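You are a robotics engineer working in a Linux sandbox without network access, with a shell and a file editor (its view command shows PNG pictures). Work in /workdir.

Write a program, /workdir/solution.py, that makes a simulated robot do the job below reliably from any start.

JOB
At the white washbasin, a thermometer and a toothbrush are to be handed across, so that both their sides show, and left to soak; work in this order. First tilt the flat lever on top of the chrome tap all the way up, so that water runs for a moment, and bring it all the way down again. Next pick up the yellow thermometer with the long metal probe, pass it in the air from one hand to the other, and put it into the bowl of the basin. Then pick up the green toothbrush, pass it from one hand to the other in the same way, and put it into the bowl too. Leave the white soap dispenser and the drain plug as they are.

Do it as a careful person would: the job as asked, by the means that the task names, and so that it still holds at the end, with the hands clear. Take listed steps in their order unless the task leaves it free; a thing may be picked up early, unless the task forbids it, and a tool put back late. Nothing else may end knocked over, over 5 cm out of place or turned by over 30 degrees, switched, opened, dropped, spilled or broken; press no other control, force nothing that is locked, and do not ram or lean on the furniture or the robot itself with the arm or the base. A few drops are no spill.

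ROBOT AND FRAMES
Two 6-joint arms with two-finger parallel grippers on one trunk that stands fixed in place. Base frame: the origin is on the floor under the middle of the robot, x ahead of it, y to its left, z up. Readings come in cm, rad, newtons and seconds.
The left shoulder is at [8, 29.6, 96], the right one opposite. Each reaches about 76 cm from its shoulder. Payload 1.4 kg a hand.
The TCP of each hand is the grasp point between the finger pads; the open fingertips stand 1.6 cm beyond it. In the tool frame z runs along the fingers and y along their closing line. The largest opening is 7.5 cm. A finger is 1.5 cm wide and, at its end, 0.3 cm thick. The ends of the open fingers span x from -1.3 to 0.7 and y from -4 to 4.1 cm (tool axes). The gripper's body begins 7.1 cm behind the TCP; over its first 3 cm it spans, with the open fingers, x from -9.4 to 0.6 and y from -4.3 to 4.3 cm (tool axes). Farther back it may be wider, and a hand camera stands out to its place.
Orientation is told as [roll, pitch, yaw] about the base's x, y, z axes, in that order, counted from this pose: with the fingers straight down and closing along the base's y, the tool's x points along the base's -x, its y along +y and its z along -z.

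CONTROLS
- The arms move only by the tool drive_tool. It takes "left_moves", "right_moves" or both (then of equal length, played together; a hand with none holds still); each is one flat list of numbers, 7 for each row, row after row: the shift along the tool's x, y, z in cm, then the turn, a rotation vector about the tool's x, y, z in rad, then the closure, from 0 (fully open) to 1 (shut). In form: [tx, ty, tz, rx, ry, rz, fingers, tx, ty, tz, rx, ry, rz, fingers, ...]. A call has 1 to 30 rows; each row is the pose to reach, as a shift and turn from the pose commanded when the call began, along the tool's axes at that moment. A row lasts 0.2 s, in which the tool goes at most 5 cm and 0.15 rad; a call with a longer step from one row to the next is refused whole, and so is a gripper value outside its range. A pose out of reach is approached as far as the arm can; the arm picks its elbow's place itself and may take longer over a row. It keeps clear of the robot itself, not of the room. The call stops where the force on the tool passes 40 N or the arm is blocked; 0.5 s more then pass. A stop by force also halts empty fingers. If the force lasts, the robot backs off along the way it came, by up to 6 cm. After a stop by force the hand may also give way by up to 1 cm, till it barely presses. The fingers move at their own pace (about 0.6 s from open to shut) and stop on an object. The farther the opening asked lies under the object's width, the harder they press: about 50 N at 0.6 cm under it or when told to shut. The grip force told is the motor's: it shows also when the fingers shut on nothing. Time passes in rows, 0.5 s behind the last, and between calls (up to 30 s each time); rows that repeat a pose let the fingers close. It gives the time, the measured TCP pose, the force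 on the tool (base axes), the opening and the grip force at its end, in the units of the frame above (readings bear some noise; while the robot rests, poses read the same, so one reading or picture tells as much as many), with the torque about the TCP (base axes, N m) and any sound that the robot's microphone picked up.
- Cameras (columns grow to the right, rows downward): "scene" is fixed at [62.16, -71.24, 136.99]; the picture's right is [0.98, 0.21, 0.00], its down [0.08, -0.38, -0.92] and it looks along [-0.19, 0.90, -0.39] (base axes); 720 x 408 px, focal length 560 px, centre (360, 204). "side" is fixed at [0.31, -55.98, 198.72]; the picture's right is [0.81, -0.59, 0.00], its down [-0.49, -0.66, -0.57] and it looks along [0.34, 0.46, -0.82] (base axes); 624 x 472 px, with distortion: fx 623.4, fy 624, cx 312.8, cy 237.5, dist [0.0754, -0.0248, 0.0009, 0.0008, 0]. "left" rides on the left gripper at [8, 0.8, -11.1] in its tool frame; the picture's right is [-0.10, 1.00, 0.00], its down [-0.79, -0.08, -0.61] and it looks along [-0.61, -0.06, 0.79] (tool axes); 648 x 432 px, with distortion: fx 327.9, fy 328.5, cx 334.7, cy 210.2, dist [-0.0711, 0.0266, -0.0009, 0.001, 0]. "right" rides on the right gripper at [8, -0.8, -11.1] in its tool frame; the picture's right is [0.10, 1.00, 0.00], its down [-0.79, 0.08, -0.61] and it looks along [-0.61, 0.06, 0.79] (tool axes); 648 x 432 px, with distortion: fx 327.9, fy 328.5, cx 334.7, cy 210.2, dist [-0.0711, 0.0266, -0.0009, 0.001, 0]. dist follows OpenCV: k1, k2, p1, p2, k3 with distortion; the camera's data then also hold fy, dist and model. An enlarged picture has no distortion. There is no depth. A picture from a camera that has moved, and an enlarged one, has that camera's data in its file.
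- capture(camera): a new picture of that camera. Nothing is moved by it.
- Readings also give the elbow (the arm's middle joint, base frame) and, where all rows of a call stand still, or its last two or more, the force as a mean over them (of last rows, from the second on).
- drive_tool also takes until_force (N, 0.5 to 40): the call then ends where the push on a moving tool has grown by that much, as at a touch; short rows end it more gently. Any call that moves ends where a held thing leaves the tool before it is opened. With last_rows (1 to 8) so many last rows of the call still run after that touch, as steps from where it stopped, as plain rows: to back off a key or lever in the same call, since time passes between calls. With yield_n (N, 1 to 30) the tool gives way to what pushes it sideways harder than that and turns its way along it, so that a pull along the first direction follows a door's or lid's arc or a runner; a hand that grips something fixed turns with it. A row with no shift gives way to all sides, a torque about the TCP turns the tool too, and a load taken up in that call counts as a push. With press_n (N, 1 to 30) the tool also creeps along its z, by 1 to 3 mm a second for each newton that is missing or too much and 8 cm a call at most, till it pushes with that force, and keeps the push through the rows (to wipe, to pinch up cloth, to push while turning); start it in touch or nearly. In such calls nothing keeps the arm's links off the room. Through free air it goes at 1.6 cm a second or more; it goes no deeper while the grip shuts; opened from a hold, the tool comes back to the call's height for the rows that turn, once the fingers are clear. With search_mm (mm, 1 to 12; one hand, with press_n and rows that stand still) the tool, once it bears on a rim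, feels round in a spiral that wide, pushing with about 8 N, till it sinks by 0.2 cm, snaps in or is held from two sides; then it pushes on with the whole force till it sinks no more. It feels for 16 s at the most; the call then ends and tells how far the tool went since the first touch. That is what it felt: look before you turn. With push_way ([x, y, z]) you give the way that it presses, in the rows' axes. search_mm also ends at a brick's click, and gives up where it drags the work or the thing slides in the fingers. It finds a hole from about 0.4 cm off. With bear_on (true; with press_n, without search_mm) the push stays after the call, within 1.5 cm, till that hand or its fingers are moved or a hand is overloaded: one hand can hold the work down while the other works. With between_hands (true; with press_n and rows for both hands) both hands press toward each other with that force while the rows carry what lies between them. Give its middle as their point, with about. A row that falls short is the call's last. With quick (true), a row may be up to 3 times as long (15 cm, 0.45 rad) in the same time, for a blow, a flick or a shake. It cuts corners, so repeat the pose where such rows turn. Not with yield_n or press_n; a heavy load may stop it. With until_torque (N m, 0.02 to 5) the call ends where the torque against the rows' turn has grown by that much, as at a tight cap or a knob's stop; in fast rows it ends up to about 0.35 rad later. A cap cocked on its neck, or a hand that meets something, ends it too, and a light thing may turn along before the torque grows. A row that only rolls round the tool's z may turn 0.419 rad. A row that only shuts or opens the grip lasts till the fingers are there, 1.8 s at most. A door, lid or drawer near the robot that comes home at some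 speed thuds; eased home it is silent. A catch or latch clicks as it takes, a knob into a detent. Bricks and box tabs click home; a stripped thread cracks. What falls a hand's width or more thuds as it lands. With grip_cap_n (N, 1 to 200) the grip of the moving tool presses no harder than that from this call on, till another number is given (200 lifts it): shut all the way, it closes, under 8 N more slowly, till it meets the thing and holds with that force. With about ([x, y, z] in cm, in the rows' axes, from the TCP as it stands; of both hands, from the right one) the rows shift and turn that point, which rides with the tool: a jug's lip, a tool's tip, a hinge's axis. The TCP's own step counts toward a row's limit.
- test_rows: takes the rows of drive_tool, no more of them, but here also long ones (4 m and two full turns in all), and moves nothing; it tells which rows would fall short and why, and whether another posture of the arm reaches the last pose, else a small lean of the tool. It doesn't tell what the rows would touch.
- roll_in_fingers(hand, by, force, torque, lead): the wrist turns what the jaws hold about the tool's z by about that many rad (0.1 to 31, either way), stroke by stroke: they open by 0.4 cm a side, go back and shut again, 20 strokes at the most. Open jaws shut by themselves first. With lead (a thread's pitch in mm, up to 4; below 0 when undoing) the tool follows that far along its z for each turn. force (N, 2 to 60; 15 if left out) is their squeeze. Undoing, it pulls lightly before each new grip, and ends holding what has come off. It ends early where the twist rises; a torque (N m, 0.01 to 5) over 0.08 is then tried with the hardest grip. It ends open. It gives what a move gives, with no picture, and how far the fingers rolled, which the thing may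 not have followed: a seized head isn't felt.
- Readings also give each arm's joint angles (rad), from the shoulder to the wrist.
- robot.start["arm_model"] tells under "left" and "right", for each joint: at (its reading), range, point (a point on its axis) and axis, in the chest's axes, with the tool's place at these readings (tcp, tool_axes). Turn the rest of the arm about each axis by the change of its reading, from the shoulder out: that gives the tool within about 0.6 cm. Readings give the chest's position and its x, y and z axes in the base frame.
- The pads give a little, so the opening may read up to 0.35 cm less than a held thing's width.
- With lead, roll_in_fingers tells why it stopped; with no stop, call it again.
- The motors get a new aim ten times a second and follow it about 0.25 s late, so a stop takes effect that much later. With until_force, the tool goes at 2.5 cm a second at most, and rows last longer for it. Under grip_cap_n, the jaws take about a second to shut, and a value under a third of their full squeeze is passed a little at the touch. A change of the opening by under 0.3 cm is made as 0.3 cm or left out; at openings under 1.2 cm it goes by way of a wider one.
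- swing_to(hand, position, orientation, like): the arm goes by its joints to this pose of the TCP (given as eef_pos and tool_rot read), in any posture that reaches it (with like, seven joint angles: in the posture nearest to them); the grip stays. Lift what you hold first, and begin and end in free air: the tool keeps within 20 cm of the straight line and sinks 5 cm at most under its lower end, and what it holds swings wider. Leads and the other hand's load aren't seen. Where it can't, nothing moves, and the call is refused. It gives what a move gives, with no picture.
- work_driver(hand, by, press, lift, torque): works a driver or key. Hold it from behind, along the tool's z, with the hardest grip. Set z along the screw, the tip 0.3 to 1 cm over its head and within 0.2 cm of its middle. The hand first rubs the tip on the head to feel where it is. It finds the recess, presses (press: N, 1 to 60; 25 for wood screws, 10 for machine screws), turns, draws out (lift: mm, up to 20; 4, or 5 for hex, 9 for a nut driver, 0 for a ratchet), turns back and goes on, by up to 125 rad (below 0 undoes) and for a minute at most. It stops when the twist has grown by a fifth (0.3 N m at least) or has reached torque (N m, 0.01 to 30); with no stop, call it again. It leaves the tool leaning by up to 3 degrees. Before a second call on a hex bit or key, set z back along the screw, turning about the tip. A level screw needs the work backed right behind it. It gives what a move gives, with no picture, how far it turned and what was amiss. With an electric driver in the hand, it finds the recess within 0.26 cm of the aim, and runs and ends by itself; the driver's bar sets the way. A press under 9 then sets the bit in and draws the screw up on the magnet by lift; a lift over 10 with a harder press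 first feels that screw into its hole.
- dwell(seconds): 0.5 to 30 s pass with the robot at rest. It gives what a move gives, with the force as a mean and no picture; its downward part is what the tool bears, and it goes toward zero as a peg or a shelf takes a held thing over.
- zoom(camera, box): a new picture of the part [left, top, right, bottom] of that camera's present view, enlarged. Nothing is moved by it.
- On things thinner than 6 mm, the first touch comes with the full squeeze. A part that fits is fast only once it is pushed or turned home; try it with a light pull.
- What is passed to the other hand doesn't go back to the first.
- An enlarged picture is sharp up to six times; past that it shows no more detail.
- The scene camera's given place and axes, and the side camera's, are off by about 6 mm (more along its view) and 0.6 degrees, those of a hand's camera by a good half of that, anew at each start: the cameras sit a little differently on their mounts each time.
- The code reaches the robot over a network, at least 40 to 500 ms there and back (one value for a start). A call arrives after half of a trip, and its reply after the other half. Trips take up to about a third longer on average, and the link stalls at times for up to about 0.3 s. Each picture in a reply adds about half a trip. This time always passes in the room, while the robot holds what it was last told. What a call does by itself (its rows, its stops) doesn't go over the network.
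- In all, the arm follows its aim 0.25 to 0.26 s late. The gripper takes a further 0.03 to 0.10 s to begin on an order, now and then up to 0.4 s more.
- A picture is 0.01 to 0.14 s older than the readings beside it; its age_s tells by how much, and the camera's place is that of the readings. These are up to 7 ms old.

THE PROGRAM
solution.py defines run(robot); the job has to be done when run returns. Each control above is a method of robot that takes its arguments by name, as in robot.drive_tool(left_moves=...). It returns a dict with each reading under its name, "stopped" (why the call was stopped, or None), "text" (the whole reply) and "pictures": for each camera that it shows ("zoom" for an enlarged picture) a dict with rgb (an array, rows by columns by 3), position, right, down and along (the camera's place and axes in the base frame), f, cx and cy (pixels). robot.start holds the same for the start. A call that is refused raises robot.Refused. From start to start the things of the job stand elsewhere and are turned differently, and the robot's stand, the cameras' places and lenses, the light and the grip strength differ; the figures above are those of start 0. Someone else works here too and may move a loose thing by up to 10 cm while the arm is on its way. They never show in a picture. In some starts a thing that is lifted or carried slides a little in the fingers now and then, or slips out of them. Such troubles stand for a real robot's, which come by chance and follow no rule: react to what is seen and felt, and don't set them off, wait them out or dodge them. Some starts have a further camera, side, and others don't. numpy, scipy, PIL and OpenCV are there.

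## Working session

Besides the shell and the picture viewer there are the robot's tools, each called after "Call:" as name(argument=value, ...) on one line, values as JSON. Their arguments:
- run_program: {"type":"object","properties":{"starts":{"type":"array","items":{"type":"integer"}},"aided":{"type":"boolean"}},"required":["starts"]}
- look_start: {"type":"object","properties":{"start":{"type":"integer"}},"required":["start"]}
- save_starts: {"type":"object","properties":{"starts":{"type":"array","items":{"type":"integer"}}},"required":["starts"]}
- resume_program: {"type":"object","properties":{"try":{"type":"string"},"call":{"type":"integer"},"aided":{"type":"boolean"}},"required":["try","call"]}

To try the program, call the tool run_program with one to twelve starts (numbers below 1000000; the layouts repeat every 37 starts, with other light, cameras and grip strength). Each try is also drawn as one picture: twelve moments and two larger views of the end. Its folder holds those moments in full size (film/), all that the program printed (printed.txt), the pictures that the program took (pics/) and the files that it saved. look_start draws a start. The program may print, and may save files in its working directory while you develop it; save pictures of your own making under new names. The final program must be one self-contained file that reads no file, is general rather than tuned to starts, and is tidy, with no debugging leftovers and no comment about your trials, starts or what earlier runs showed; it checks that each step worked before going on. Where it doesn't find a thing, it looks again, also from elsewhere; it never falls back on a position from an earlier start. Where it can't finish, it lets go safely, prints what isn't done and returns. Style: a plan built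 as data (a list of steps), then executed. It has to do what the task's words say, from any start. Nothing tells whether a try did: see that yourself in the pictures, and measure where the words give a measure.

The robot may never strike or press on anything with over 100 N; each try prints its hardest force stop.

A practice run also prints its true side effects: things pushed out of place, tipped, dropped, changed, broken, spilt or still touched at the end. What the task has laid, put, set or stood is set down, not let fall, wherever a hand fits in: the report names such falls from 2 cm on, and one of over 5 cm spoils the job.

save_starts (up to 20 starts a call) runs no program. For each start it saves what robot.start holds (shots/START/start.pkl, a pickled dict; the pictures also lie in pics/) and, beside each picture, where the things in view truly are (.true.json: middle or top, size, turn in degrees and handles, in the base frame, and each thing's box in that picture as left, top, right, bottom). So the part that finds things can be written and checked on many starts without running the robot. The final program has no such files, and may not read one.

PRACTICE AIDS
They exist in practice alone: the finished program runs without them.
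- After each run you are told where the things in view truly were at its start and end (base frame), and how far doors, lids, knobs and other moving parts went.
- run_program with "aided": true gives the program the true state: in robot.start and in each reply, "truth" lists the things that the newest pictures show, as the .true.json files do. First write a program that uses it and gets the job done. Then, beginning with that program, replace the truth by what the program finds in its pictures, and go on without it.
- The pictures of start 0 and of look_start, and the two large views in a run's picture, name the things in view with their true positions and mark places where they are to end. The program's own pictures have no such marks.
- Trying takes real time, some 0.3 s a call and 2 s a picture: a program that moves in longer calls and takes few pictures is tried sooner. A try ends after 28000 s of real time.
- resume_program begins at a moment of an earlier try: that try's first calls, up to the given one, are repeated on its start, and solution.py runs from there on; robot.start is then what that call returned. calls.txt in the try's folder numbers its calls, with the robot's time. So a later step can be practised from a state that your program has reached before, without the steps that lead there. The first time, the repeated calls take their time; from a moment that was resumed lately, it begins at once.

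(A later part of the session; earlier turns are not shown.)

```bash
cd /workdir; cat src/e_locate.py src/f_hand.py
```

```text
# ---------------------------------------------------------------- a camera's pose from the basin's landmarks

class Rings:
    """A round landmark: circles (radius, height) on one axis. The first hides those below it."""

    def __init__(self, place, axis, circles, least, sureness):
        self.frame, self.circles, self.least, self.sureness = pose(place, axes_from(axis, Y)), circles, least, sureness
        self.place = self.frame[:3, 3]

    def outline(self, view, camera):
        eye, angles = carry(inv(self.frame), camera[:3, 3]), np.linspace(0, 2 * np.pi, 73)
        pixels, ways = [], []
        for radius, height in self.circles:
            ring = np.c_[radius * np.cos(angles), radius * np.sin(angles), np.full(73, height)]
            crossing = ring + (eye - ring) * -height / (eye[2] - height)
            shown = (height >= 0) | (np.linalg.norm(crossing[1:], axis=1) > self.circles[0][0])
            curve = view.pixels(carry(self.frame, ring), camera)
            steps = np.diff(curve, axis=0)
            pixels.append((curve[1:] - steps / 2)[shown])
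            ways.append((steps / (np.linalg.norm(steps, axis=1, keepdims=True) + 1e-9) ** 0.5)[shown])
        return np.concatenate(pixels) - view.pixels(self.place, camera), np.concatenate(ways)

    def find(self, view, camera, scales):
        """Where this landmark may be in the picture."""
        local = carry(inv(camera), self.place)
        if local[2] < max(8, 0.5 * np.linalg.norm(local)):
            return []
        pixels, ways = self.outline(view, camera)
        scores = [match_outline(view.edges, scale * pixels, ways) for scale in scales]
        return peaks(np.max(scores, axis=0), 4, self.least)

    def merit(self, view, camera, seen):
        return 4 + 25 * (seen[1] - self.least)

    def miss(self, view, camera, seen):
        return view.pixels(self.place, camera) - seen[0]

    def noise(self, view, camera, seen):
        return np.full(2, np.hypot(0.7, view.focal[0] * self.sureness / np.linalg.norm(self.place - camera[:3, 3])))


class Seam:
    """A straight dark line on the wall."""

    def __init__(self, start, end, sureness):
        self.ends, self.sureness = np.array([start, end], float), sureness

    def find(self, view, camera, scales):
        """An upright joint doesn't show at a grazing angle."""
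        towards = unit((self.ends[0] - camera[:3, 3]) * [1, 1, 0])
        return [] if self.ends[0, 1] == self.ends[1, 1] and towards[0] < 0.38 else view.lines

    def merit(self, view, camera, seen):
        """Pixels of the line that lie along this seam speak for it, those beyond its ends against it."""
        start, end = carry(inv(camera), self.ends)
        rays = view.rays(seen)
        across = np.cross(rays, unit(np.cross(start, end)))
        shares = across @ start / (across @ (start - end))
        within = (np.abs(shares - 0.5) < 0.53) & (np.sum(rays * (start + np.outer(shares, end - start)), axis=1) > 0)
        return 3.5 * np.log(max(within.sum(), 1) / 12) - 0.08 * np.sum(~within)

    def miss(self, view, camera, seen):
        return view.focal[0] * view.rays(seen[[0, -1]]) @ unit(np.cross(*carry(inv(camera), self.ends)))

    def noise(self, view, camera, seen):
        way = unit(self.ends[1] - self.ends[0])
        distance = np.linalg.norm(np.cross(self.ends[0] - camera[:3, 3], way))
        slant = np.linalg.norm(np.cross(view.rays(seen[[0, -1]]) @ camera[:3, :3].T, way), axis=1)
        return np.hypot(0.8, view.focal[0] * self.sureness * slant / distance)


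LANDMARKS = [
    Rings(PLUG, Z, [(PLUG_RADIUS, 0), (1.9, 0.7), (2.9, -1.95)], 0.36, 0.1),
    Rings([-6.28, -0.04, 82.27], [-0.8, 0, 0.6], [(1.5, 0)], 0.62, 0.08),
    Seam([WALL, -90, 91.11], [WALL, 90, 91.11], 0.05),
    Seam([WALL - 0.3, -29, 86.29], [WALL - 0.3, 29, 86.29], 0.18),
    Seam([WALL, -30.83, 60], [WALL, -30.83, 123], 0.08),
    Seam([WALL, 28.91, 60], [WALL, 28.91, 123], 0.06),
    Seam([WALL, -90, 120.48], [WALL, 90, 120.48], 0.15),
    Seam([WALL, -31, 124.95], [WALL, 31, 124.95], 0.35),
]


def slopes(function, count, step=1e-4):
    """A function's value at zero and its derivatives there."""
    value = function(np.zeros(count))
    return value, np.transpose([(function(step * e) - value) / step for e in np.eye(count)])


def pair_misses(view, camera, pairs):
    return np.concatenate([mark.miss(view, camera, seen) / noise for mark, seen, noise in pairs])


def pair_up(view, guess, spread, sightings):
    """The likeliest pairing of landmarks and sightings, for a guess of the camera's pose and its covariance.

    Gives the camera's twist from the guess, that twist's covariance, the pairs and how much speaks for them.
    """
    stiffness = np.linalg.inv(spread)

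    def misses(six, pairs):
        return pair_misses(view, guess @ twist(six), pairs)

    def settle(six, pairs):
        for _ in range(5):
            miss, slope = slopes(lambda nudge: misses(six + nudge, pairs), 6)
            information = stiffness + slope.T @ slope
            step = np.linalg.solve(information, slope.T @ miss + stiffness @ six)
            six = six - step
            if step @ information @ step < 1:
                break
        covariance = np.linalg.inv(information)
        cost = np.sum(misses(six, pairs) ** 2) + six @ stiffness @ six + np.linalg.slogdet(information @ spread)[1]
        merit = sum(mark.merit(view, guess @ twist(six), seen) + 3 - np.log(noise).sum() for mark, seen, noise in pairs)
        return six, covariance, pairs, merit - cost / 2

    beam = [(np.zeros(6), spread, [], 0.0)]
    for mark, options in zip(LANDMARKS, sightings):
        for six, covariance, pairs, _ in list(beam):
            camera, nudged = guess @ twist(six), [guess @ twist(six + 1e-4 * e) for e in np.eye(6)]
            for seen in options:
                miss, noise = mark.miss(view, camera, seen), mark.noise(view, camera, seen)
                if np.abs(miss).max() < 260 and not any(seen is other for _, other, _ in pairs):
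                    slope = np.transpose([mark.miss(view, near, seen) - miss for near in nudged]) / 1e-4
                    if miss @ np.linalg.solve(slope @ covariance @ slope.T + np.diag(noise ** 2), miss) < 20:
                        beam.append(settle(six, pairs + [(mark, seen, noise)]))
        beam = sorted(beam, key=lambda entry: -entry[3])[:6]
    return beam[0]


def match_landmarks(view, guess, spread):
    view.lines, camera = dark_lines(view), guess
    for scales in ((0.8, 0.89, 1, 1.12, 1.25), (0.96, 1, 1.04)):
        best = pair_up(view, guess, spread, [mark.find(view, camera, scales) for mark in LANDMARKS])
        camera = guess @ twist(best[0])
    return best


# ---------------------------------------------------------------- the two hands

EMPTY = 0.35  # under this opening the shut fingers hold nothing
NO_PUSH = np.zeros(3)


class Setback(Exception):
    """A step didn't work, or a thing has slipped out of the fingers."""


def connect(start, end, free, stray):
    """A way of free straight legs between two sets of joint readings, by trees that grow from both, or None."""
    if free(start, end):
        return [start, end]
    trees, chance = ([[start]], [[end]]), np.random.default_rng(0)
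    for turn in range(600):
        own, far = trees[turn % 2], trees[1 - turn % 2]
        aim = start + chance.uniform(-0.1, 1.1) * (end - start) + chance.normal(0, [0.15, 0.2, 0.2, 0.4, 0.4, 0.5])
        branch = min(own, key=lambda way: np.linalg.norm(way[-1] - aim))
        if chance.random() < 0.5:
            aim = stray(branch[-1], chance.normal(0, 4, 3))
        else:
            aim = branch[-1] + (aim - branch[-1]) * min(1, chance.uniform(0.1, 0.6) / np.linalg.norm(aim - branch[-1]))
        if aim is not None and free(branch[-1], aim):
            own.append(branch + [aim])
            other = min(far, key=lambda way: np.linalg.norm(way[-1] - aim))
            if free(aim, other[-1]):
                way = own[-1] + other[::-1]
                return way[::-1] if turn % 2 else way
    return None


def straighten(way, free):
    """The way with its corners cut, as far as that is free."""
    for _ in range(2 * (len(way) > 2)):
        points = [q for a, b in zip(way, way[1:]) for q in np.linspace(a, b, 3, endpoint=False)] + way[-1:]
        way, at = way[:1], 0
        while at < len(points) - 1:
            at = next((far for far in range(len(points) - 1, at + 1, -1) if free(points[at], points[far])), at + 1)
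            way.append(points[at])
    return way


class Bearings:
    """A Kalman filter for where the basin stands and how far each arm's readings are off.

    Its state: the basin's x, y and turn; then for each hand six joint offsets, a twist of the tool and a shift of
    the camera.
    """
    BASIN_SPREAD = [7, 7, 9 * DEG]
    HAND_SPREAD = np.r_[np.array([0.5, 1.3, 1.3, 2.1, 1.3, 2.0]) * DEG, [0.25] * 3, [1.2 * DEG] * 3, [0.27] * 3]

    def __init__(self):
        self.state = np.r_[BASIN_AHEAD, np.zeros(30)]
        self.spread = np.diag(np.r_[self.BASIN_SPREAD, self.HAND_SPREAD, self.HAND_SPREAD] ** 2)
        self.found = False

    @staticmethod
    def basin(state):
        return pose([*state[:2], 0], rot(state[2] * Z))

    def learn(self, misses, gate=np.inf):
        """Take in a measurement, given as its misses (in standard deviations) for a state, unless too unlikely."""
        state = self.state
        for _ in range(3):
            miss, slope = slopes(lambda nudge: misses(state + nudge), len(state))
            miss = miss + slope @ (self.state - state)
            scatter = slope @ self.spread @ slope.T + np.eye(len(miss))
            gain = np.linalg.solve(scatter, slope @ self.spread).T
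            state = self.state - gain @ miss
        if miss @ np.linalg.solve(scatter, miss) > gate:
            return False
        self.state, self.spread = state, self.spread - gain @ scatter @ gain.T
        return True

    def loosen(self, first, by):
        """Let a hand's tool twist be less sure, as after a change of posture by so many radians."""
        part = np.arange(first + 6, first + 12)
        self.spread[part, part] += by * np.repeat([0.2, 0.35 * DEG], 3) ** 2


class Hand:
    """One arm with its gripper and camera. Poses are the true ones, in the basin's frame."""
    FRICTION = np.array([3.5, 10.5, 6.5, 7.5, 5.0, 4.5]) / 1000  # rad by which each joint trails its command
    STIFFNESS = np.array([8000, 8000, 8000, 1000, 1000, 1000])  # N cm for each rad
    APEX = np.array([[0.55, -0.22, 1.52], [0.55, 0.22, 1.52]])

    def __init__(self, cell, name):
        start = cell.robot.start
        self.cell, self.name, self.bearings = cell, name, cell.bearings
        self.side, self.first = (1, 3) if name == "left" else (-1, 18)
        self.chain = Chain(start["arm_model"][name], pose(start["chest position"], np.transpose(start["chest axes"])))
        self.read(start)
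        self.aim, self.q_seen, self.lead, self.opening, self.load = self.q, self.q, np.zeros(6), FULL_OPENING, None
        self.mount = inv(self.chain.forward(self.q)) @ View(start["pictures"][name]).camera
        tcp = self.chain.forward(self.q)[:3, 3]
        self.bearings.learn(lambda state: ((Bearings.basin(state) @ self.tool(state=state))[:3, 3] - tcp) / 0.8)

    def read(self, reply):
        self.q = np.array(reply[self.name + "_joint angles"])[Chain.USED]
        self.width = reply[self.name + "_grip_width"]

    def errors(self, state=None):
        """The basin's pose, the joint offsets, the tool's twist and the camera's mount."""
        state = self.bearings.state if state is None else state
        own = state[self.first:self.first + 15]
        return self.bearings.basin(state), own[:6], twist(own[6:12]), shifted(self.mount, own[12:])

    def tool(self, q=None, state=None):
        basin, offsets, bend, _ = self.errors(state)
        return inv(basin) @ self.chain.forward((self.q if q is None else q) + offsets) @ bend

    def camera(self, state=None):
        return self.tool(state=state) @ self.errors(state)[3]

    def awkwardness(self, q):
        """A cost that grows as the joints near their limits."""
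        return lack(self.chain.leeway(q), 0.35)

    def solve(self, goal):
        basin, offsets, bend, _ = self.errors()
        return self.chain.inverse(basin @ goal @ inv(bend), offsets)

    def balls(self, q=None, opening=None):
        """The arm, the gripper and what it holds."""
        q = self.q if q is None else q
        hand = gripper_balls(round(self.width if opening is None else opening, 1), self.side)
        hand = hand if self.load is None else np.r_[hand, self.load.balls(self.load.grip)]
        return np.r_[carry_balls(self.tool(q), hand), self.links(q)]

    def links(self, q):
        basin, offsets, _, _ = self.errors()
        return carry_balls(inv(basin), self.chain.balls(q + offsets))

    # ------------------------------------------------------------ moving

    def strain(self, q, force):
        """How far the joints' commands must lie beyond these readings for the tool to push with a force."""
        return (self.errors()[0][:3, :3] @ force) @ self.chain.jacobian(q)[1][:3] / self.STIFFNESS

    def drive(self, path, opening=None, push=None, rest=1):
        """Run through joint readings, a row for each. Tells whether the robot ran them all.

        With a push (N), or several in turn, the tool presses that hard on what it meets. Without one, the command
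        stays as far beyond the readings as it is.
        """
        self.opening = self.opening if opening is None else opening
        closure = float(np.clip(1 - self.opening / FULL_OPENING, 0, 1))
        extra, last, aims = self.aim - self.q - self.lead, self.q, [self.aim]
        for force in [None] if push is None else np.atleast_2d(push):
            for index in itertools.count():
                q = path[min(index, len(path) - 1)]
                self.lead = np.clip(self.lead + 3 * (q - last), -self.FRICTION, self.FRICTION)
                lacking = np.zeros(6) if force is None else self.strain(q, force) - extra
                size = apart(self.chain.forward(q), self.chain.forward(q + lacking))
                share = 1 / max(1, size[0] / 1.0, size[1] / 0.025)
                extra, last = extra + share * lacking, q
                aims += self.rows(aims[-1], q + self.lead + extra, 4.7, 0.14)
                if index >= len(path) - 1 and share == 1:
                    break
            aims, path = aims + aims[-1:] * rest, path[-1:]
        for first in range(1, len(aims), 30):
            origin, part = inv(self.chain.forward(self.aim)), aims[first:first + 30]
            rows = [float(number) for aim in part for number in (*untwist(origin @ self.chain.forward(aim)), closure)]
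            reply = self.cell.call("drive_tool", **{self.name + "_moves": rows})
            stopped = reply["stopped"] or "out of reach" in reply["text"]
            self.aim, self.lead = (self.q, np.zeros(6)) if stopped else (part[-1], self.lead)
            self.feel_load()
            if stopped:
                return False
        return True

    def feel_load(self):
        if self.load is not None and self.width < EMPTY:
            raise Setback(f"the {self.release().name} slipped out of the fingers")

    def hold(self, thing, frame):
        """Note that the fingers hold the thing, which has this pose."""
        grip = inv(self.tool()) @ frame
        along = unit(grip[:3, 0] * [1, 0, 1])
        self.load, thing.holder, thing.pose = thing, self, None
        thing.grip = pose(grip[:3, 3] * [1, 0, 1], axes_from(np.cross(along, np.sign(grip[1, 1]) * Y), along))

    def release(self):
        thing, self.load = self.load, None
        thing.holder = None
        return thing

    def rows(self, start, end, step, turn=0.1):
        """Joint readings on a straight line between two, so close that each makes a row."""
        for count in itertools.count(max(1, int(np.abs(end - start).max() / (1.2 * turn)))):
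            path = np.linspace(start, end, count + 1)
            poses = [self.chain.forward(q) for q in path]
            if (np.array([apart(a, b) for a, b in zip(poses, poses[1:])]).max(0) < [step, turn]).all():
                return list(path[1:])

    def slide(self, goal, step=1.5, **options):
        """Go straight to a pose close by, or as far as the arm can. Tells whether it went all the way."""
        start, path, q = self.tool(), [self.q], None
        distance, angle = apart(start, goal)
        for share in np.linspace(0, 1, 2 + int(max(distance / step, angle / 0.09)))[1:]:
            q = self.solve(between(start, goal, share))
            if q is not None:
                path += self.rows(path[-1], q, 3.0)
        return len(path) > 1 and self.drive(path[1:], **options) and q is not None

    def settle(self, goal, within=0.2, tries=3, **options):
        """Slide to a pose, and again while the joints' friction leaves the tool off it. Tells whether it got there.

        If it stays far off, something is in the way, and the tool stops pushing.
        """
        for _ in range(tries):
            if not self.slide(goal, **options):
                return False
            distance, angle = apart(self.tool(), goal)
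            if distance > 1.5:
                self.drive([self.q], push=NO_PUSH)
                return False
            if distance < within and angle < 0.1 * within:
                break
        return True

    def set_opening(self, opening, **options):
        return self.drive([self.q], opening, rest=3, **options)

    def route(self, end, margin):
        """Joint readings to pass through on a free way to the end, or None. A held thing stays low over the basin."""
        others = self.cell.obstacles(self)
        ends = [(self.tool(q)[:3, 3], self.cell.gaps(self.balls(q), others)) for q in (self.q, end)]
        beyond = max(0, *(box_distance(at, *CARRY_ZONE) + 0.5 for at, _ in ends))

        def clear(q):
            place = self.tool(q)[:3, 3]
            needed = np.min([gaps - 0.35 + 0.15 * max(0, np.linalg.norm(place - at) - 7) for at, gaps in ends], axis=0)
            astray = self.load is not None and box_distance(place, *CARRY_ZONE) > beyond
            return not astray and (self.cell.gaps(self.balls(q), others) > np.minimum(margin, needed)).all()

        def free(start, stop):
            points = np.linspace(stop, start, 1 + int(np.abs(stop - start).max() / 0.025), endpoint=False)
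            return self.chain.leeway(stop).min() > 0.05 and all(map(clear, points))

        way = connect(self.q, end, free, lambda q, by: self.solve(shifted(self.tool(q), by)))
        return None if way is None else straighten(way, free)

    def travel(self, goal, opening=None, margin=2.0, step=3.0):
        """Go to a pose, clear of the room and the other arm, and slowly near them. Tells whether the hand got there.

        The fingers close on the way, but they open only at its end.
        """
        end, opening = self.solve(goal), self.opening if opening is None else opening
        way = None if end is None else self.route(end, margin) or self.route(end, 1.2) or self.route(end, 0.6)
        if way is None:
            return False
        others, path = self.cell.obstacles(self), [self.q]
        for corner in way[1:]:
            for q in self.rows(path[-1], corner, step):
                path += self.rows(path[-1], q, np.clip(self.cell.room(self.balls(q), others).min(), 1.0, 1.1 * step))
            path[-1:] = [corner + share * (path[-2] - corner) for share in (0.4, 0.1, 0)]
        arrived = self.drive(path[1:], min(opening, self.opening), push=NO_PUSH)
        return arrived and (opening == self.opening or self.set_opening(opening))

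    # ------------------------------------------------------------ looking

    def look(self, at_basin=True):
        """Take a picture, and learn from it where the camera sits on the hand and where the hand is."""
        view = View(self.cell.call("capture", camera=self.name)["pictures"][self.name])
        if self.load is None:
            self.find_fingers(view)
        view.hide_hulls(gripper_hulls(self.width), self.errors()[3], 7)
        if at_basin:
            self.find_landmarks(view)
        view.camera = self.camera()
        view.hide_hulls([PLUG_CAP], view.camera, 6)
        return view

    def find_landmarks(self, view):
        self.bearings.loosen(self.first, 0.2 + np.linalg.norm(self.q - self.q_seen))
        self.q_seen, guess = self.q, self.camera()
        state = self.bearings.state
        _, slope = slopes(lambda nudge: untwist(inv(guess) @ self.camera(state + nudge)), len(state))
        _, _, pairs, merit = match_landmarks(view, guess, slope @ self.bearings.spread @ slope.T)
        with_rings = any(isinstance(mark, Rings) for mark, _, _ in pairs)
        if (merit > (8 if with_rings else 25)) if self.bearings.found else (len(pairs) >= 4 and merit > 25):
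            self.bearings.learn(lambda state: pair_misses(view, self.camera(state), pairs))
            self.bearings.found = True

    def find_fingers(self, view):
        apexes = self.APEX + np.outer([-1, 1], Y) * self.width / 2
        mount = self.errors()[3]
        inner = [view.pixels(apex - np.outer([3, 3.5, 4], Z), mount) for apex in apexes]
        tips = fingertips(view, view.pixels(apexes, mount), inner)
        if tips is not None:
            self.bearings.learn(lambda state: (view.pixels(apexes, self.errors(state)[3]) - tips).ravel() / 1.5, 14)


class Cell:
    """The robot at the basin, and what it knows of the things there."""

    def __init__(self, robot):
        self.robot, self.bearings, self.things, self.lever = robot, Bearings(), the_things(), 0.0
        self.left, self.right = Hand(self, "left"), Hand(self, "right")

    def call(self, control, **arguments):
        reply = getattr(self.robot, control)(**arguments)
        if "left_joint angles" in reply:
            self.left.read(reply)
            self.right.read(reply)
        return reply

    def other(self, hand):
        return self.right if hand is self.left else self.left

    def lying(self, but=None):
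        """The balls of the things that are known to lie somewhere, and one on the floor so that there always is one."""
        return np.concatenate([np.zeros((1, 4)), *(thing.balls(thing.pose) for thing in self.things.values()
                                                   if thing is not but and thing.pose is not None)])

    def obstacles(self, hand, but=None):
        return np.r_[self.other(hand).balls(), self.lying(but)]

    @staticmethod
    def gaps(balls, others):
        """How far each ball keeps from the room, from the basin and from the other balls."""
        middles, radii = balls[:, :3], balls[:, 3]
        return np.array([room_distance(middles) - radii, basin_distance(middles) - radii, ball_gaps(balls, others)])

    @staticmethod
    def room(balls, others):
        return Cell.gaps(balls, others).min(1)
```

```bash
cd /workdir; cat src/g_things.py src/h_tap.py
```

```text
# ---------------------------------------------------------------- the things

class Thing:
    """A coloured handle with a thin tail. Its frame lies in the handle's middle, with x towards the tail."""

    # How far a guess of the pose may be off, along and about the thing's axes.
    ON_DECK = np.array([3, 2, 0.15, 3 * DEG, 1.5 * DEG, 0.5])
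    IN_BOWL = np.array([3, 2, 0.6, 15 * DEG, 8 * DEG, 0.5])
    IN_HAND = np.array([1.5, 0.15, 0.4, 12 * DEG, 10 * DEG, 3 * DEG])
    OFFERED = np.array([1.0, 0.8, 0.7, 1.5 * DEG, 6 * DEG, 6 * DEG])

    def __init__(self, name, colours, half, rounding, tail, spared):
        self.name, self.colours = name, colours  # each colour: lowest hue, highest hue, least saturation
        self.half, self.rounding = np.array(half), rounding  # the handle's half sizes, and the radius of its edges
        self.tail = tail  # length and radius
        self.spared = np.array([spared])  # a ball round the part that mustn't be pressed: the button, the bristles
        self.pose, self.tail_votes = None, 0.0  # while it lies
        self.holder, self.grip = None, None  # while it is held: by which hand, and its pose in that hand's tool frame
        self.taker = None  # the hand that it has been passed to
        self.missed = []  # tool poses at which a step with it didn't work

    def balls(self, frame):
        length, width, height = self.half
        sides = [rod([height - length, y, 0], [length - height, y, 0], height, 9)
                 for y in np.array([-1, 1]) * max(width - height, 0)]
        tail = rod([length, 0, 0], [length + self.tail[0], 0, 0], self.tail[1], 9)
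        return carry_balls(frame, np.concatenate([*sides, tail]))

    def resting(self, middle, way):
        """The pose in which the thing lies with its handle's middle over this place and its tail along this way."""
        way, pitches = unit(way * [1, 1, 0]), np.linspace(-0.6, 0.6, 61)
        balls = self.balls(np.eye(4))
        axes = np.outer(np.cos(pitches), way) + np.outer(np.sin(pitches), Z)
        points = middle * [1, 1, 0] + balls[:, :1] * axes[:, None] + balls[:, 1:2] * np.cross(Z, way)
        heights = (surface_height(points) + balls[:, 3] - points[..., 2]).max(1)
        best = np.argmin(heights + np.sin(pitches))
        return pose([*middle[:2], heights[best]], axes_from(np.cross(axes[best], np.cross(Z, way)), axes[best]))

    def outlines(self, view):
        """The outlines of the patches that have the handle's colour, the largest first."""
        if self.name not in view.patches:
            hue, saturation, value = view.tints
            found = []
            for low, high, least in self.colours:
                tinted = (hue > low) & (hue < high) & (value > 0.12)
                core = ndimage.binary_opening(tinted & (saturation > least), np.ones((3, 3)))
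                mask = np.uint8(ndimage.binary_dilation(core, iterations=3) & tinted & (saturation > 0.66 * least))
                found += cv2.findContours(mask, cv2.RETR_EXTERNAL, cv2.CHAIN_APPROX_NONE)[0]
            found = sorted(found, key=cv2.contourArea, reverse=True)[:30]
            view.patches[self.name] = [each[:, 0].astype(float) for each in found if cv2.contourArea(each) > 40]
        return view.patches[self.name]

    def grazing(self, frame, view, pixels):
        """By how much the rays through these pixels pass outside the handle (below 0: through it)."""
        camera = inv(frame) @ view.camera
        rays, eye = view.rays(pixels) @ camera[:3, :3].T, camera[:3, 3]
        nearest = -(rays[:, 1:] @ eye[1:]) / np.maximum((rays[:, 1:] ** 2).sum(1), 1e-3)
        points = eye + rays[:, None] * (np.maximum(nearest, 3)[:, None] + np.linspace(-2.5, 2.5, 41))[..., None]
        return box_distance(points, self.rounding - self.half, self.half - self.rounding).min(1) - self.rounding

    def sight(self, view, frame, within):
        """The patches about the handle at this pose: the view, their free outer pixels and their hull, or None."""
        outlines = self.outlines(view)
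        gaps = [np.percentile(self.grazing(frame, view, outline[::3]), [35, 90]) for outline in outlines]
        close = [outline for outline, gap in zip(outlines, gaps) if gap[0] < within and gap[1] < 3.5 * within]
        if not close:
            return None
        pixels = np.concatenate(close)
        hull = cv2.convexHull(pixels.astype(np.float32))
        pixels = pixels[view.shows(pixels) & (depth_inside(hull, pixels) < 2)]
        return (view, pixels[::1 + len(pixels) // 160], hull) if len(pixels) >= 30 else None

    def fit(self, guess, slack, views):
        """The pose near a guess that these views show, and how well they bear it out (up to 1). None if they don't."""
        def gaps(change):
            frame = guess @ twist(change[:6])
            return np.concatenate([self.grazing(frame, view, pixels) for view, pixels, _ in sights]) - change[6]

        def misses(change):
            gap = gaps(change) / scale
            soft = np.where(gap < 0, -np.sqrt(np.log1p(gap ** 2)), np.sqrt(4 * np.log1p(gap ** 2 / 4)))
            return np.r_[soft * np.sqrt(30 * len(sights) / len(soft)), change / slack]

        change, slack = np.zeros(7), np.r_[slack, 0.04]  # a twist, and by how much the outline seems swollen
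        for within, scale in ((1.2, 0.6), (0.5, 0.2), (0.3, 0.08)):
            sights = list(filter(None, (self.sight(view, guess @ twist(change[:6]), within) for view in views)))
            if not sights:
                return None
            change = least_squares(misses, change, lambda at: slopes(lambda by: misses(at + by), 7)[1],
                                   x_scale=slack, max_nfev=12).x
        frame, covered = guess @ twist(change[:6]), []
        for view, _, hull in sights:
            spine = view.pixels(carry(frame, np.outer(np.linspace(-0.92, 0.92, 24), X) * self.half[0]))
            covered += list(depth_inside(hull, spine[view.shows(spine)]) > -2)
        explained = np.mean(np.abs(gaps(change)) < 0.17)
        if explained < 0.7 or sum(covered) < max(6, 0.65 * len(covered)) or np.abs(change / slack).max() > 5:
            return None
        return frame, explained * np.mean(covered) * (0.7 + 0.3 * min(1, sum(covered) / 24))

    def tail_vote(self, view, frame):
        """How much more plainly edges run on from the handle's +x end than from its -x end."""
        signs = []
        for way in (1, -1):
            steps = np.outer(way * (self.half[0] + np.linspace(0.8, self.tail[0] - 0.5, 30)), X)
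            run = complex(*np.diff(view.pixels(carry(frame, steps[[0, 3]])), axis=0)[0])
            along = blur((view.edges * -np.conj(run / abs(run)) ** 2).real.astype(np.float32), 0.7)
            pixels = np.array([view.pixels(carry(frame, steps + np.outer(y + lean * np.linspace(0, 1, 30), Y)))
                               for y in np.linspace(-1, 1, 9) * (self.tail[1] + 0.15) for lean in (-0.3, 0, 0.3)])
            shown = view.shows(pixels).all(0)
            signs.append(sample(along, pixels)[:, shown].mean(1).max() if shown.sum() > 6 else np.nan)
        return np.subtract(*np.nan_to_num(signs, nan=0.35)) * (0.5 if np.isnan(signs).any() else 1)

    def blue_vote(self, view, frame):
        """How much more blue (in cm2) is seen where the button or the bristles belong than at the other end."""
        hue, saturation, _ = view.tints
        rays = view.rays(np.argwhere((np.abs(hue - 213) < 18) & (saturation > 0.25) & ~view.hidden)[:, ::-1])
        places = [carry(inv(view.camera) @ each, self.spared[0, :3]) for each in (frame, frame @ TURNED)]
        areas = [np.sum(np.linalg.norm(np.cross(rays, at), axis=1) < 1.7) * (at @ at) for at in places]
        return np.clip(np.subtract(*areas) / np.prod(view.focal), -1, 1)

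    def oriented(self, frame, vote):
        """The pose, or the pose turned end for end, as the votes so far have it."""
        votes = self.tail_votes + vote
        self.tail_votes = abs(votes)
        return frame @ TURNED if votes < 0 else frame

    def fit_lying(self, middle, way, view):
        guess = self.resting(middle, way)
        return self.fit(guess, self.ON_DECK if guess[2, 3] > DECK else self.IN_BOWL, [view])

    def search(self, view):
        """Fits to the patches of the handle's colour. A patch may be a part only, so it is tried as either end."""
        patches = [(outline[::2], on_basin(view, outline[::2], self.half[2])) for outline in self.outlines(view)]
        for points in [points for outline, points in patches if len(points) > 0.7 * len(outline)][:5]:
            middle = points.mean(0)
            way = np.linalg.svd((points - middle) * [1, 1, 0], full_matrices=False)[2][0]
            along = (points - middle) @ way
            for shift in {round(along.min() + self.half[0]), round(along.max() - self.half[0])}:
                for sign in (1,) if middle[2] > DECK else (1, -1):
                    yield self.fit_lying(middle + shift * way, sign * way, view)

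    def spot(self, view):
        """Learn from a view where the thing lies. Tells whether the view shows it, and steeply enough to place it."""
        known = self.pose
        fit = None if known is None else self.fit_lying(known[:3, 3], known[:3, 0], view)
        if fit is None or fit[1] < 0.7:
            fit = max(filter(None, [fit, *self.search(view)]), key=lambda each: each[1], default=None)
        if fit is None or fit[1] < 0.6 or unit(view.camera[:3, 3] - fit[0][:3, 3])[2] < 0.25:
            return False
        frame = fit[0]
        if known is not None and frame[:3, 0] @ known[:3, 0] < 0:
            frame = frame @ TURNED
        if known is None or apart(frame, known)[0] > 1.5:
            self.tail_votes = 0.0 if known is None else min(self.tail_votes, 0.25)
        self.pose = self.oriented(frame, self.tail_vote(view, frame) + self.blue_vote(view, frame))
        return True


TURNED = pose(axes=rot(np.pi * Z))


def depth_inside(hull, pixels):
    return np.array([cv2.pointPolygonTest(hull, (float(x), float(y)), True) for x, y in pixels])


def on_basin(view, pixels, lift):
    """Where those of the rays through these pixels that meet the basin come within the lift of its surface."""
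    heights = np.linspace(min(DECK, view.camera[2, 3] - 3), DECK - BOWL_DEPTH, 60)
    tracks = np.stack([view.on_level(pixels, height + lift) for height in heights], 1)
    points = tracks[np.arange(len(tracks)), np.argmax(tracks[..., 2] - lift < surface_height(tracks) + 0.1, axis=1)]
    return points[((tracks[:, 0, :2] > RIM_LOW - 1) & (tracks[:, 0, :2] < RIM_HIGH + 1)).all(1)]


def the_things():
    things = [Thing("thermometer", colours=[(44, 72, 0.3), (34, 72, 0.42)], half=(4.28, 1.3, 0.68), rounding=0.58,
                    tail=(10.2, 0.2), spared=(-2.9, 0, 0, 2.1)),
              Thing("toothbrush", colours=[(85, 155, 0.25)], half=(6.24, 0.52, 0.58), rounding=0.46,
                    tail=(5.6, 0.5), spared=(10.5, 0, 0, 1.2))]
    return {thing.name: thing for thing in things}


# ---------------------------------------------------------------- looking round

def leaning(place, pitch, turn=0.0, roll=0.0):
    """A tool pose. Unturned, the camera is on the near side and the fingers are pitched from down to the wall."""
    pitched = axes_from([np.sin(pitch * DEG), 0, -np.cos(pitch * DEG)], -X)
    return pose(place, rot(-roll * DEG * Y) @ rot(turn * DEG * Z) @ pitched)


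LOOKOUTS = {  # a hand waits at its first one
    "right": [leaning([-33, 0, 106], 38), leaning([-30, 7, 102], 15, -10),
              leaning([-30, -3, 98], 20, 15), leaning([-38, 6, 106], 40, -20)],
    "left": [leaning([-9, 35, 96], 18, -90, 5), leaning([-5, 22, 96.5], 30, -90, 13),
             leaning([-19, 24, 97], 22, -90), leaning([-30, 24, 98], 20, -90)]}


def survey(hand, view=None):
    """Look, and note where the things lie, leaving out their images in the chrome. Gives those that were seen."""
    view = view or hand.look()
    view.hide_hulls([TAP_MIRROR], view.camera, 3)
    lying = [thing for thing in hand.cell.things.values() if thing.holder is None]
    return [thing for thing in lying if hand.bearings.found and thing.spot(view)]


def stand_by(hand):
    """Take an empty hand out of the way."""
    goal = LOOKOUTS[hand.name][0]
    if apart(hand.tool(), goal)[0] < 3:
        return True
    return hand.travel(goal, FULL_OPENING) or hand.travel(shifted(goal, [-4, 0, -2]), FULL_OPENING)


def find_basin(cell):
    hand = cell.right
    hand.slide(shifted(hand.tool(), 8 * Z), step=3)
    for lookout in [LOOKOUTS["right"][i] for i in (0, 3, 1, 0)]:
        if hand.travel(lookout):
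            survey(hand)
        if cell.bearings.found:
            return
    raise Setback("the basin wasn't found")


def look_for(cell, thing):
    """Look from one place after another till the thing is seen."""
    for lookouts in zip(LOOKOUTS["right"], LOOKOUTS["left"]):
        for hand, lookout in zip((cell.right, cell.left), lookouts):
            stand_by(cell.other(hand))
            if hand.travel(lookout, FULL_OPENING) and thing in survey(hand):
                return
    raise Setback(f"the {thing.name} wasn't found")


# ---------------------------------------------------------------- the tap

FORK_OPENING = 2.4
FORK_AXES = axes_from([np.cos(15 * DEG), 0, -np.sin(15 * DEG)], -Y)


def fork_pose(angle, way=0):
    """Where the fingers, one over the lever's end and one under it, push it up (1) or down (-1) to this angle."""
    return pose(LEVER_PIVOT + rot(angle * Y) @ (LEVER_TIP - LEVER_PIVOT + 0.7 * X + 0.7 * way * Z), FORK_AXES)


def lever_angle(hand, way):
    """The lever's angle, as the finger that pushes it tells."""
    tool = hand.tool()
    side = -way * np.sign(tool[2, 1]) * hand.width / 2
    pad = carry(tool, np.outer(np.linspace(-4, FINGER_TIP, 29), Z) + side * Y) - LEVER_PIVOT
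    radii = np.hypot(pad[:, 0], pad[:, 2])
    angles = np.arctan2(pad[:, 2], -pad[:, 0]) - np.arcsin((LEVER_TIP[2] - LEVER_PIVOT[2] - 0.3 * way) / radii)
    on_lever = radii <= max(np.linalg.norm(LEVER_TIP - LEVER_PIVOT), radii.min())
    return way * (way * angles[on_lever]).max()


def fork_lever(cell):
    """Put the right hand's fingers round the lever's end."""
    hand, goal = cell.right, fork_pose(cell.lever)
    for _ in range(3):
        if hand.travel(backed(goal, 7), FORK_OPENING):
            hand.look()
            if hand.settle(backed(goal, 3.5)) and hand.slide(goal) and apart(hand.tool(), goal)[0] < 0.9:
                return
            hand.slide(backed(goal, 7), push=NO_PUSH)
    raise Setback("the fingers didn't get round the lever")


def swing_lever(cell, direction):
    """Push the lever up or down, harder each time, till it stands at its stop and gives no more.

    Each stroke ends with a light touch, by which the lever's angle is read.
    """
    hand, way = cell.right, {"up": 1, "down": -1}[direction]
    end, angle = LEVER_TRAVEL if way > 0 else 0.0, np.inf
    for stroke, force in enumerate((7, 8.5, 10, 11, 12, 13)):
        ran = hand.slide(fork_pose(end, way), step=0.6, push=np.outer([force, 1.2], way * rot(end * Y) @ Z), rest=2)
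        before, angle = angle, lever_angle(hand, way)
        if way * (angle - end) > 10 * DEG:
            raise Setback("the fingers came off the lever")
        cell.lever = np.clip(angle, 0, LEVER_TRAVEL)
        if ran and abs(cell.lever - end) < (3 + stroke) * DEG and abs(angle - before) < 1.5 * DEG:
            cell.lever = end
            return
    raise Setback(f"the lever didn't go all the way {direction}")


def let_run(cell, seconds):
    cell.call("dwell", seconds=seconds)


def leave_lever(cell):
    if not cell.right.slide(backed(fork_pose(cell.lever, -1), 8), push=NO_PUSH):
        raise Setback("the hand didn't come clear of the lever")
```

```bash
cd /workdir; cat src/j_pass.py src/k_run.py; cat devtail.py; cat build.sh; cat ev.sh
```

```text
# ---------------------------------------------------------------- passing across

OPPOSITE = pose(axes=rot(np.pi * X))


def seat(thing):
    """A frame of the held thing, in the tool's: along the handle to the camera, and with its z towards the hand."""
    along = thing.grip[:3, 0] * np.sign(thing.grip[0, 0])
    return pose(thing.grip[:3, 3], axes_from(np.cross(Y, along), along))


def second_grasp(thing, lean):
    """Where the other hand takes the held thing, from the opposite side: its tool's pose in the holder's tool frame."""
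    def cost(tool):
        outward = np.linalg.norm(tool[:3, 3] - thing.grip[:3, 3]) / thing.half[0]
        return lack(finger_gap(np.eye(4), tool), 2.2) + 0.05 * outward ** 2

    offsets = np.linspace(-1, 1, 21) * (thing.half[0] - 1.7)
    return min((seat(thing) @ OPPOSITE @ grasp(offset, 0.3, lean) for offset in offsets), key=cost)


def reach_cost(taker, tool, least):
    return arm_cost(taker, [backed(tool, by) for by in (-2.5, 0, 8)], taker.cell.lying(), least)


def plan_pass(cell, thing):
    """The giver's tool pose over the bowl, or None. Both cameras are on the robot's side."""
    giver, taker, lying = thing.holder, cell.other(thing.holder), cell.lying()
    grasps, options = {lean: second_grasp(thing, lean) for lean in (18, 28)}, []
    held = np.r_[gripper_balls(6.0, giver.side), thing.balls(thing.grip)]
    places = itertools.product((-20, -23), (3, 7, 11), (92.5, 95))
    for (x, y, z), heading, pitch in itertools.product(places, (115, 126, 137, 150), (0, 12, 24)):
        frame = pose([x, y, z], rot(heading * DEG * Z) @ rot(-pitch * DEG * Y) @ axes_from(-giver.side * Y, X))
        tool = frame @ inv(seat(thing))
        from_plug = carry_balls(tool, thing.balls(thing.grip))[:, :2] - PLUG[:2]
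        over_plug = lack(np.linalg.norm(from_plug, axis=1).min(), PLUG_RADIUS + 3)
        cost = 0.05 * (z - 92.5) + (pitch / 60) ** 2 + 0.4 * over_plug + 0.02 * abs(y - 5) + missed_before(thing, tool)
        for lean, second in grasps.items():
            both = carry_balls(tool, np.r_[held, carry_balls(second, gripper_balls(FULL_OPENING, taker.side))])
            options.append((cost + 3 * lack(cell.room(both, lying), 3.5) + 0.1 * (lean < 20), tool, tool @ second))
    best = cheapest(options, lambda tool, second: arm_cost(giver, [tool], lying, 2.5) + reach_cost(taker, second, 3.0))
    return None if best is None else best[0]


def reach_across(giver, taker):
    """Bring the taker's open fingers round the held thing. Gives the thing's pose as the taker sees it, or None."""
    thing, views = giver.load, []
    frame = giver.tool() @ thing.grip
    options = [(((lean - 26) / 25) ** 2, second_grasp(thing, lean)) for lean in (12, 18, 23, 28, 33)]
    best = cheapest(options, lambda second: reach_cost(taker, giver.tool() @ second, 1.8))
    if best is None:
        return None
    for distance in (7.0, 3.5, 0.0):
        giver.feel_load()
        goal = backed(frame @ inv(thing.grip) @ best[0], distance)
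        if not (taker.settle(goal, within=0.25, step=1.0) if views else taker.travel(goal, FULL_OPENING - 1.5)):
            return None
        views.append(taker.look(at_basin=not views))
        fit = thing.fit(giver.tool() @ thing.grip, Thing.OFFERED, views)
        frame = frame if fit is None else fit[0]
    return frame


def pass_across(cell, name):
    thing = cell.things[name]
    if thing.holder in (None, thing.taker):
        return
    giver, taker = thing.holder, cell.other(thing.holder)
    for _ in range(4):
        offer = plan_pass(cell, thing)
        if offer is None or not giver.travel(offer, step=2.0):
            stand_by(taker)
            check_grip(giver)
            continue
        check_grip(giver)
        frame = reach_across(giver, taker)
        if frame is not None and pinch(taker, thing):
            taker.hold(giver.release(), frame)
            thing.taker = taker
            giver.set_opening(taker.width + 2.5)
            giver.slide(backed(giver.tool(), 7), step=1.0, push=NO_PUSH)
            taker.set_opening(0, push=NO_PUSH)
            return
        thing.missed.append(offer)
        if apart(taker.tool(), giver.tool())[0] < 12:
            taker.slide(backed(taker.tool(), 6), push=NO_PUSH)
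    raise Setback(f"the {name} couldn't be passed across")


# ---------------------------------------------------------------- laying in the bowl

def touching_down(hand, tool):
    """The tool's pose, raised or lowered till the held thing or the opened fingers are just over the basin."""
    thing = hand.load
    fingers = gripper_balls(round(hand.width + 1.2, 1), hand.side)
    return landed(tool, np.r_[fingers, thing.balls(thing.grip), carry_balls(thing.grip, thing.spared)])


def lowered(hand, rest, tilt):
    """The tool's pose when the held thing, so tilted, is as near to a resting pose as it can come, and its fall."""
    sign = np.sign(hand.load.grip[0, 0])
    tool = pose(rest[:3, 3], axes_from(rest[:3, 2], sign * rest[:3, 0]) @ rot(tilt * DEG * Y)) @ inv(seat(hand.load))
    down = touching_down(hand, tool)
    return down, down[2, 3] - tool[2, 3]


def plan_lay(cell, hand, tilt):
    """Where in the bowl the held thing is best laid, or None."""
    thing, lying, others, options = hand.load, cell.lying(), cell.obstacles(hand), []
    for x, y, heading in itertools.product(np.arange(-28, -11, 1.5), np.arange(-12, 15, 2), np.arange(0, 360, 15)):
        way = rot(heading * DEG * Z) @ X
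        rest = thing.resting(np.array([x, y, 0]) - thing.tail[0] / 2 * way, way)
        balls = thing.balls(rest)
        gaps = (room_distance(balls[:, :3]) - balls[:, 3]).min(), ball_gaps(balls, lying).min()
        height = balls[:, 2].max() - (DECK - BOWL_DEPTH)
        if min(gaps) > 0.8 and height < 4.5:
            tool, fall = lowered(hand, rest, tilt)
            hollow = rest[2, 3] - surface_height(rest[:3, 3]) - thing.half[2]
            off_middle = np.linalg.norm([x, y] - BOWL_MIDDLE)
            cost = 2 * lack(gaps, 2.5) + (height / 4) ** 2 + 0.3 * fall + 0.5 * hollow + (off_middle / 12) ** 2
            cost += 3 * crowding(hand, tool, round(hand.width + 1.5, 1), lying) + missed_before(thing, tool)
            options.append((cost, rest, tool))
    best = cheapest(options, lambda _, tool: arm_cost(hand, [tool, shifted(tool, 5 * Z)], others))
    return None if best is None else best[0]


def let_go(hand, rest):
    """Open the fingers, and take the hand away from the thing, which is to come to this pose."""
    hand.release().pose = rest
    hand.set_opening(hand.width + 1.5)
    hand.slide(shifted(backed(hand.tool(), 5), 2 * Z), step=1.0, push=NO_PUSH)


def bring_down(hand, rest, tilt):
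    """Carry the held thing over its place, see that this is free, and lower it there. Tells whether it got there."""
    if not hand.travel(shifted(lowered(hand, rest, tilt)[0], 4 * Z), step=2.0):
        return False
    survey(hand, check_grip(hand))
    if ball_gaps(hand.load.balls(rest), hand.cell.lying()).min() < 0.2:
        return False
    tool = lowered(hand, rest, tilt)[0]
    if hand.settle(shifted(tool, 2 * Z), within=0.3):
        hand.slide(tool, step=0.4)
    if hand.tool()[2, 3] < tool[2, 3] + 1.0:
        return True
    hand.slide(shifted(tool, 5 * Z), push=NO_PUSH)
    return False


def lay_in_bowl(cell, name):
    thing = cell.things[name]
    hand = thing.holder
    if hand is None:
        return
    stand_by(cell.other(hand))
    for tilt in (0, 0, 12, -12, 24, 0):
        check_grip(hand)
        rest = plan_lay(cell, hand, tilt)
        if rest is not None and bring_down(hand, rest, tilt):
            let_go(hand, rest)
            if thing not in survey(hand):
                thing.pose = None
                look_for(cell, thing)
            break
        if rest is not None:
            thing.missed.append(lowered(hand, rest, tilt)[0])
    if not in_bowl(thing):
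        raise Setback(f"the {name} didn't come to lie in the bowl")


def set_down(cell, name):
    """Lower a thing that is still held straight onto the basin, and let it go."""
    hand = cell.things[name].holder
    if hand is not None:
        hand.slide(touching_down(hand, hand.tool()), step=0.5)
        let_go(hand, None)


# ---------------------------------------------------------------- the job

def look_over(cell):
    """Let the left hand find its bearings, and both hands see the things."""
    for hand, lookout in ((cell.right, 0), (cell.left, 0), (cell.left, 1)):
        if hand.travel(LOOKOUTS[hand.name][lookout], FULL_OPENING):
            survey(hand)


def stand_back(cell):
    if not all([stand_by(cell.left), stand_by(cell.right)]):
        raise Setback("the hands didn't come clear")


Step = collections.namedtuple("Step", "part action arguments", defaults=[()])
TRIES = 5  # for each part of the job; after a setback that part is begun again

PLAN = [
    Step("finding the basin", find_basin),
    Step("running the tap", fork_lever),
    Step("running the tap", swing_lever, ["up"]),
    Step("running the tap", let_run, [1.0]),
    Step("running the tap", swing_lever, ["down"]),
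    Step("running the tap", leave_lever),
    Step("looking for the things", look_over),
    *(Step(f"handing the {name} across into the bowl", action, [name])
      for name in ("thermometer", "toothbrush") for action in (pick_up, pass_across, lay_in_bowl)),
    Step("taking the hands away", stand_back),
]


def troubles(robot):
    """What a step may fail by: its own checks, a refused call, or a picture that can't be worked out."""
    return Setback, robot.Refused, ValueError, cv2.error


def make_safe(cell):
    """Leave the tap shut, what is held laid down and the hands clear, as far as each of these can be done."""
    at_lever = apart(cell.right.tool(), fork_pose(cell.lever))[0] < 3
    actions = [(swing_lever, "down"), (leave_lever,)] * bool(at_lever)
    actions += [(action, name) for name in cell.things for action in (lay_in_bowl, set_down)]
    for action, *arguments in actions + [(stand_back,)] * cell.bearings.found:
        with contextlib.suppress(*troubles(cell.robot)):
            action(cell, *arguments)


def run(robot):
    cell, parts, setbacks, index = Cell(robot), [step.part for step in PLAN], collections.Counter(), 0
    while index < len(PLAN):
        step = PLAN[index]
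        try:
            step.action(cell, *step.arguments)
            index += 1
        except troubles(robot) as trouble:
            make_safe(cell)
            setbacks[step.part] += 1
            index = parts.index(step.part)
            if setbacks[step.part] == TRIES:
                print(f"Not done: {', '.join(dict.fromkeys(parts[index:]))} ({trouble}).")
                return


# ======== development only
import pickle, time, traceback
np.set_printoptions(precision=2, suppress=True, linewidth=200)
LOG = []; TRUTH = {}; VIEWS = []; OUT = open('dbg.txt', 'w'); NAMES = {'thermometer': 'bath thermometer', 'toothbrush': 'toothbrush'}
def dbg(*a): print(*a, file=OUT, flush=True)
def wrap(owner, name):
    def deco(f):
        old = owner[name] if isinstance(owner, dict) else getattr(owner, name)
        new = lambda *a, **k: f(old, *a, **k)
        new.__name__ = name
        if isinstance(owner, dict): owner[name] = new
        else: setattr(owner, name, new)
    return deco
G = globals()
@wrap(Cell, 'call')
def _(old, self, control, **arguments):
    reply = old(self, control, **arguments); G['CELL'] = self
    for t in reply.get('truth') or []: TRUTH[t['name']] = t
    self.now = reply.get('time', getattr(self, 'now', 0)); self.calls = getattr(self, 'calls', 0) + 1
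    LOG.append((control, arguments, {k: v for k, v in reply.items() if k != 'pictures'}, self.bearings.state.copy(), None))
    extra = [l[:200] for l in reply['text'].split('\n') if l and not l.startswith(('left_', 'right_', 'chest', 'time:', 'truth')) and 'joints allow' not in l and 'stops so far' not in l]
    if extra and control not in ('capture', 'zoom'): dbg('   !', self.calls, reply.get('stopped'), extra)
    return reply
@wrap(Hand, 'read')
def _(old, self, reply):
    old(self, reply); self.squeeze = reply[self.name + '_grip_force']; self.force = np.array(reply[self.name + '_contact_force'])
@wrap(G, 'match_landmarks')
def _(old, view, *a):
    r = old(view, *a); view.pairs, view.merit = r[2:]; return r
@wrap(Hand, 'look')
def _(old, self, *a, **k):
    before = self.tool(); v = old(self, *a, **k); d = untwist(inv(before) @ self.tool())
    dbg('  look', self.cell.calls, self.name, ''.join(str(LANDMARKS.index(m)) for m, _, _ in getattr(v, 'pairs', [])), round(getattr(v, 'merit', 0)), 'at', self.tool()[:3, 3], 'step', d[:3], (d[3:] / DEG).round(1))
    VIEWS.append(dict(call=self.cell.calls, hand=self.name, camera=v.camera, tool=self.tool(), width=self.width, mount=self.errors()[3], truth=dict(TRUTH), basin=self.errors()[0],
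                      things={n: (t.pose, t.holder and t.holder.tool() @ t.grip) for n, t in self.cell.things.items()}))
    return v
def off(thing, frame):
    t = TRUTH.get(NAMES[thing.name])
    if not t or 'basin tap collar' not in TRUTH or 'washbasin' not in TRUTH: return ''
    B = inv(pose([*TRUTH['basin tap collar']['centre'][:2], 0], rot(TRUTH['washbasin']['yaw'] * DEG * Z)))
    mid = carry(frame, thing.tail[0] / 2 * X); a = B[:3, :3] @ rot(t['yaw'] * DEG * Z) @ X
    return f"err {mid - carry(B, t['centre'])} yaw {np.degrees(np.arctan2(np.cross(a, frame[:3, 0])[2], a @ frame[:3, 0])):.0f} tilt {t['tilt']}"
def tell(f): return f"{f[:3, 3].round(1)} x{f[:3, 0]} z{f[:3, 2]}"
@wrap(Thing, 'spot')
def _(old, self, view):
    r = old(self, view)
    if r: dbg('    spot', self.name, self.pose[:3, 3].round(1), round(np.arctan2(self.pose[1, 0], self.pose[0, 0]) / DEG), f'v{self.tail_votes:.1f}', off(self, self.pose))
    return r
@wrap(Thing, 'fit')
def _(old, self, guess, slack, views):
    r = old(self, guess, slack, views)
    if slack is Thing.IN_HAND or slack is Thing.OFFERED:
        d = None if r is None else untwist(inv(guess) @ r[0])
        dbg('    fit', 'hand' if slack is Thing.IN_HAND else 'offer', None if r is None else f'{r[1]:.2f} {d[:3]} {(d[3:] / DEG).round()} {off(self, r[0])}')
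        VIEWS[-1]['fit'] = (self.name, guess, r and r[0])
    return r
@wrap(Hand, 'travel')
def _(old, self, goal, *a, **k):
    r = old(self, goal, *a, **k)
    if not r: dbg('  travel FAILED', self.name, tell(goal), self.solve(goal) is not None)
    return r
@wrap(Hand, 'slide')
def _(old, self, goal, *a, **k):
    r = old(self, goal, *a, **k); G.setdefault('RES', []).append(round(float(apart(self.tool(), goal)[0]), 2)); return r
@wrap(Hand, 'settle')
def _(old, self, goal, *a, **k):
    G['RES'] = []; r = old(self, goal, *a, **k); dbg('    settle', self.name, RES, r); return r
@wrap(Hand, 'set_opening')
def _(old, self, opening, **k):
    before = self.tool(); r = old(self, opening, **k); dbg('  grip', self.cell.calls, self.name, round(opening, 1), '->', self.width, self.squeeze, 'at', self.tool()[:3, 3], 'moved', self.tool()[:3, 3] - before[:3, 3], 'F', bforce(self)); return r
@wrap(G, 'lever_angle')
def _(old, hand, way):
    r = old(hand, way); dbg('  lever', round(r / DEG, 1), bforce(hand)); return r
for _n in ('plan_pick', 'plan_pass', 'plan_lay'):
    @wrap(G, _n)
    def _(old, cell, *a, _n=_n):
        t0 = time.process_time(); r = old(cell, *a)
        dbg('  ' + _n, f'{time.process_time() - t0:.1f}s', None if r is None else tell(r) if _n != 'plan_pick' else (tell(r[0]), r[1])); return r
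for _n in ('close_in', 'take_up'):
    @wrap(G, _n)
    def _(old, hand, *a, _n=_n):
        r = old(hand, *a); dbg('  ' + _n, hand.name, r); return r
def _logged(step):
    def f(cell, *a):
        dbg('STEP', step.__name__, *a, 'call', getattr(cell, 'calls', 0), 't', getattr(cell, 'now', 0))
        try: return step(cell, *a)
        except Exception as e: dbg('  RAISED', repr(e), '' if isinstance(e, Setback) else traceback.format_exc()); raise
    return f
PLAN[:] = [s._replace(action=_logged(s.action)) for s in PLAN]; make_safe = _logged(make_safe)
def save(): pickle.dump((LOG, VIEWS), open('dev.pkl', 'wb'))
def bforce(h): return (h.force @ h.errors()[0][:3, :3]).round(1)
@wrap(G, 'run')
def _(old, robot):
    try: old(robot)
    finally: save(); dbg('END', CELL.calls, CELL.now)
#!/bin/sh
# build.sh [extra files]: the program, with development tails if given
cd /workdir; cat src/[a-y]_*.py "$@" > solution.py; python3 -m py_compile solution.py
#!/bin/sh
for d in runs/$1_*; do r=$(grep -E "!|FAIL|RAISE|False|None" $d/dbg.txt | cut -c1-150); [ -n "$r$(cat $d/printed.txt)" ] && echo "== $d" && echo "$r" && head -3 $d/printed.txt; done; date
```

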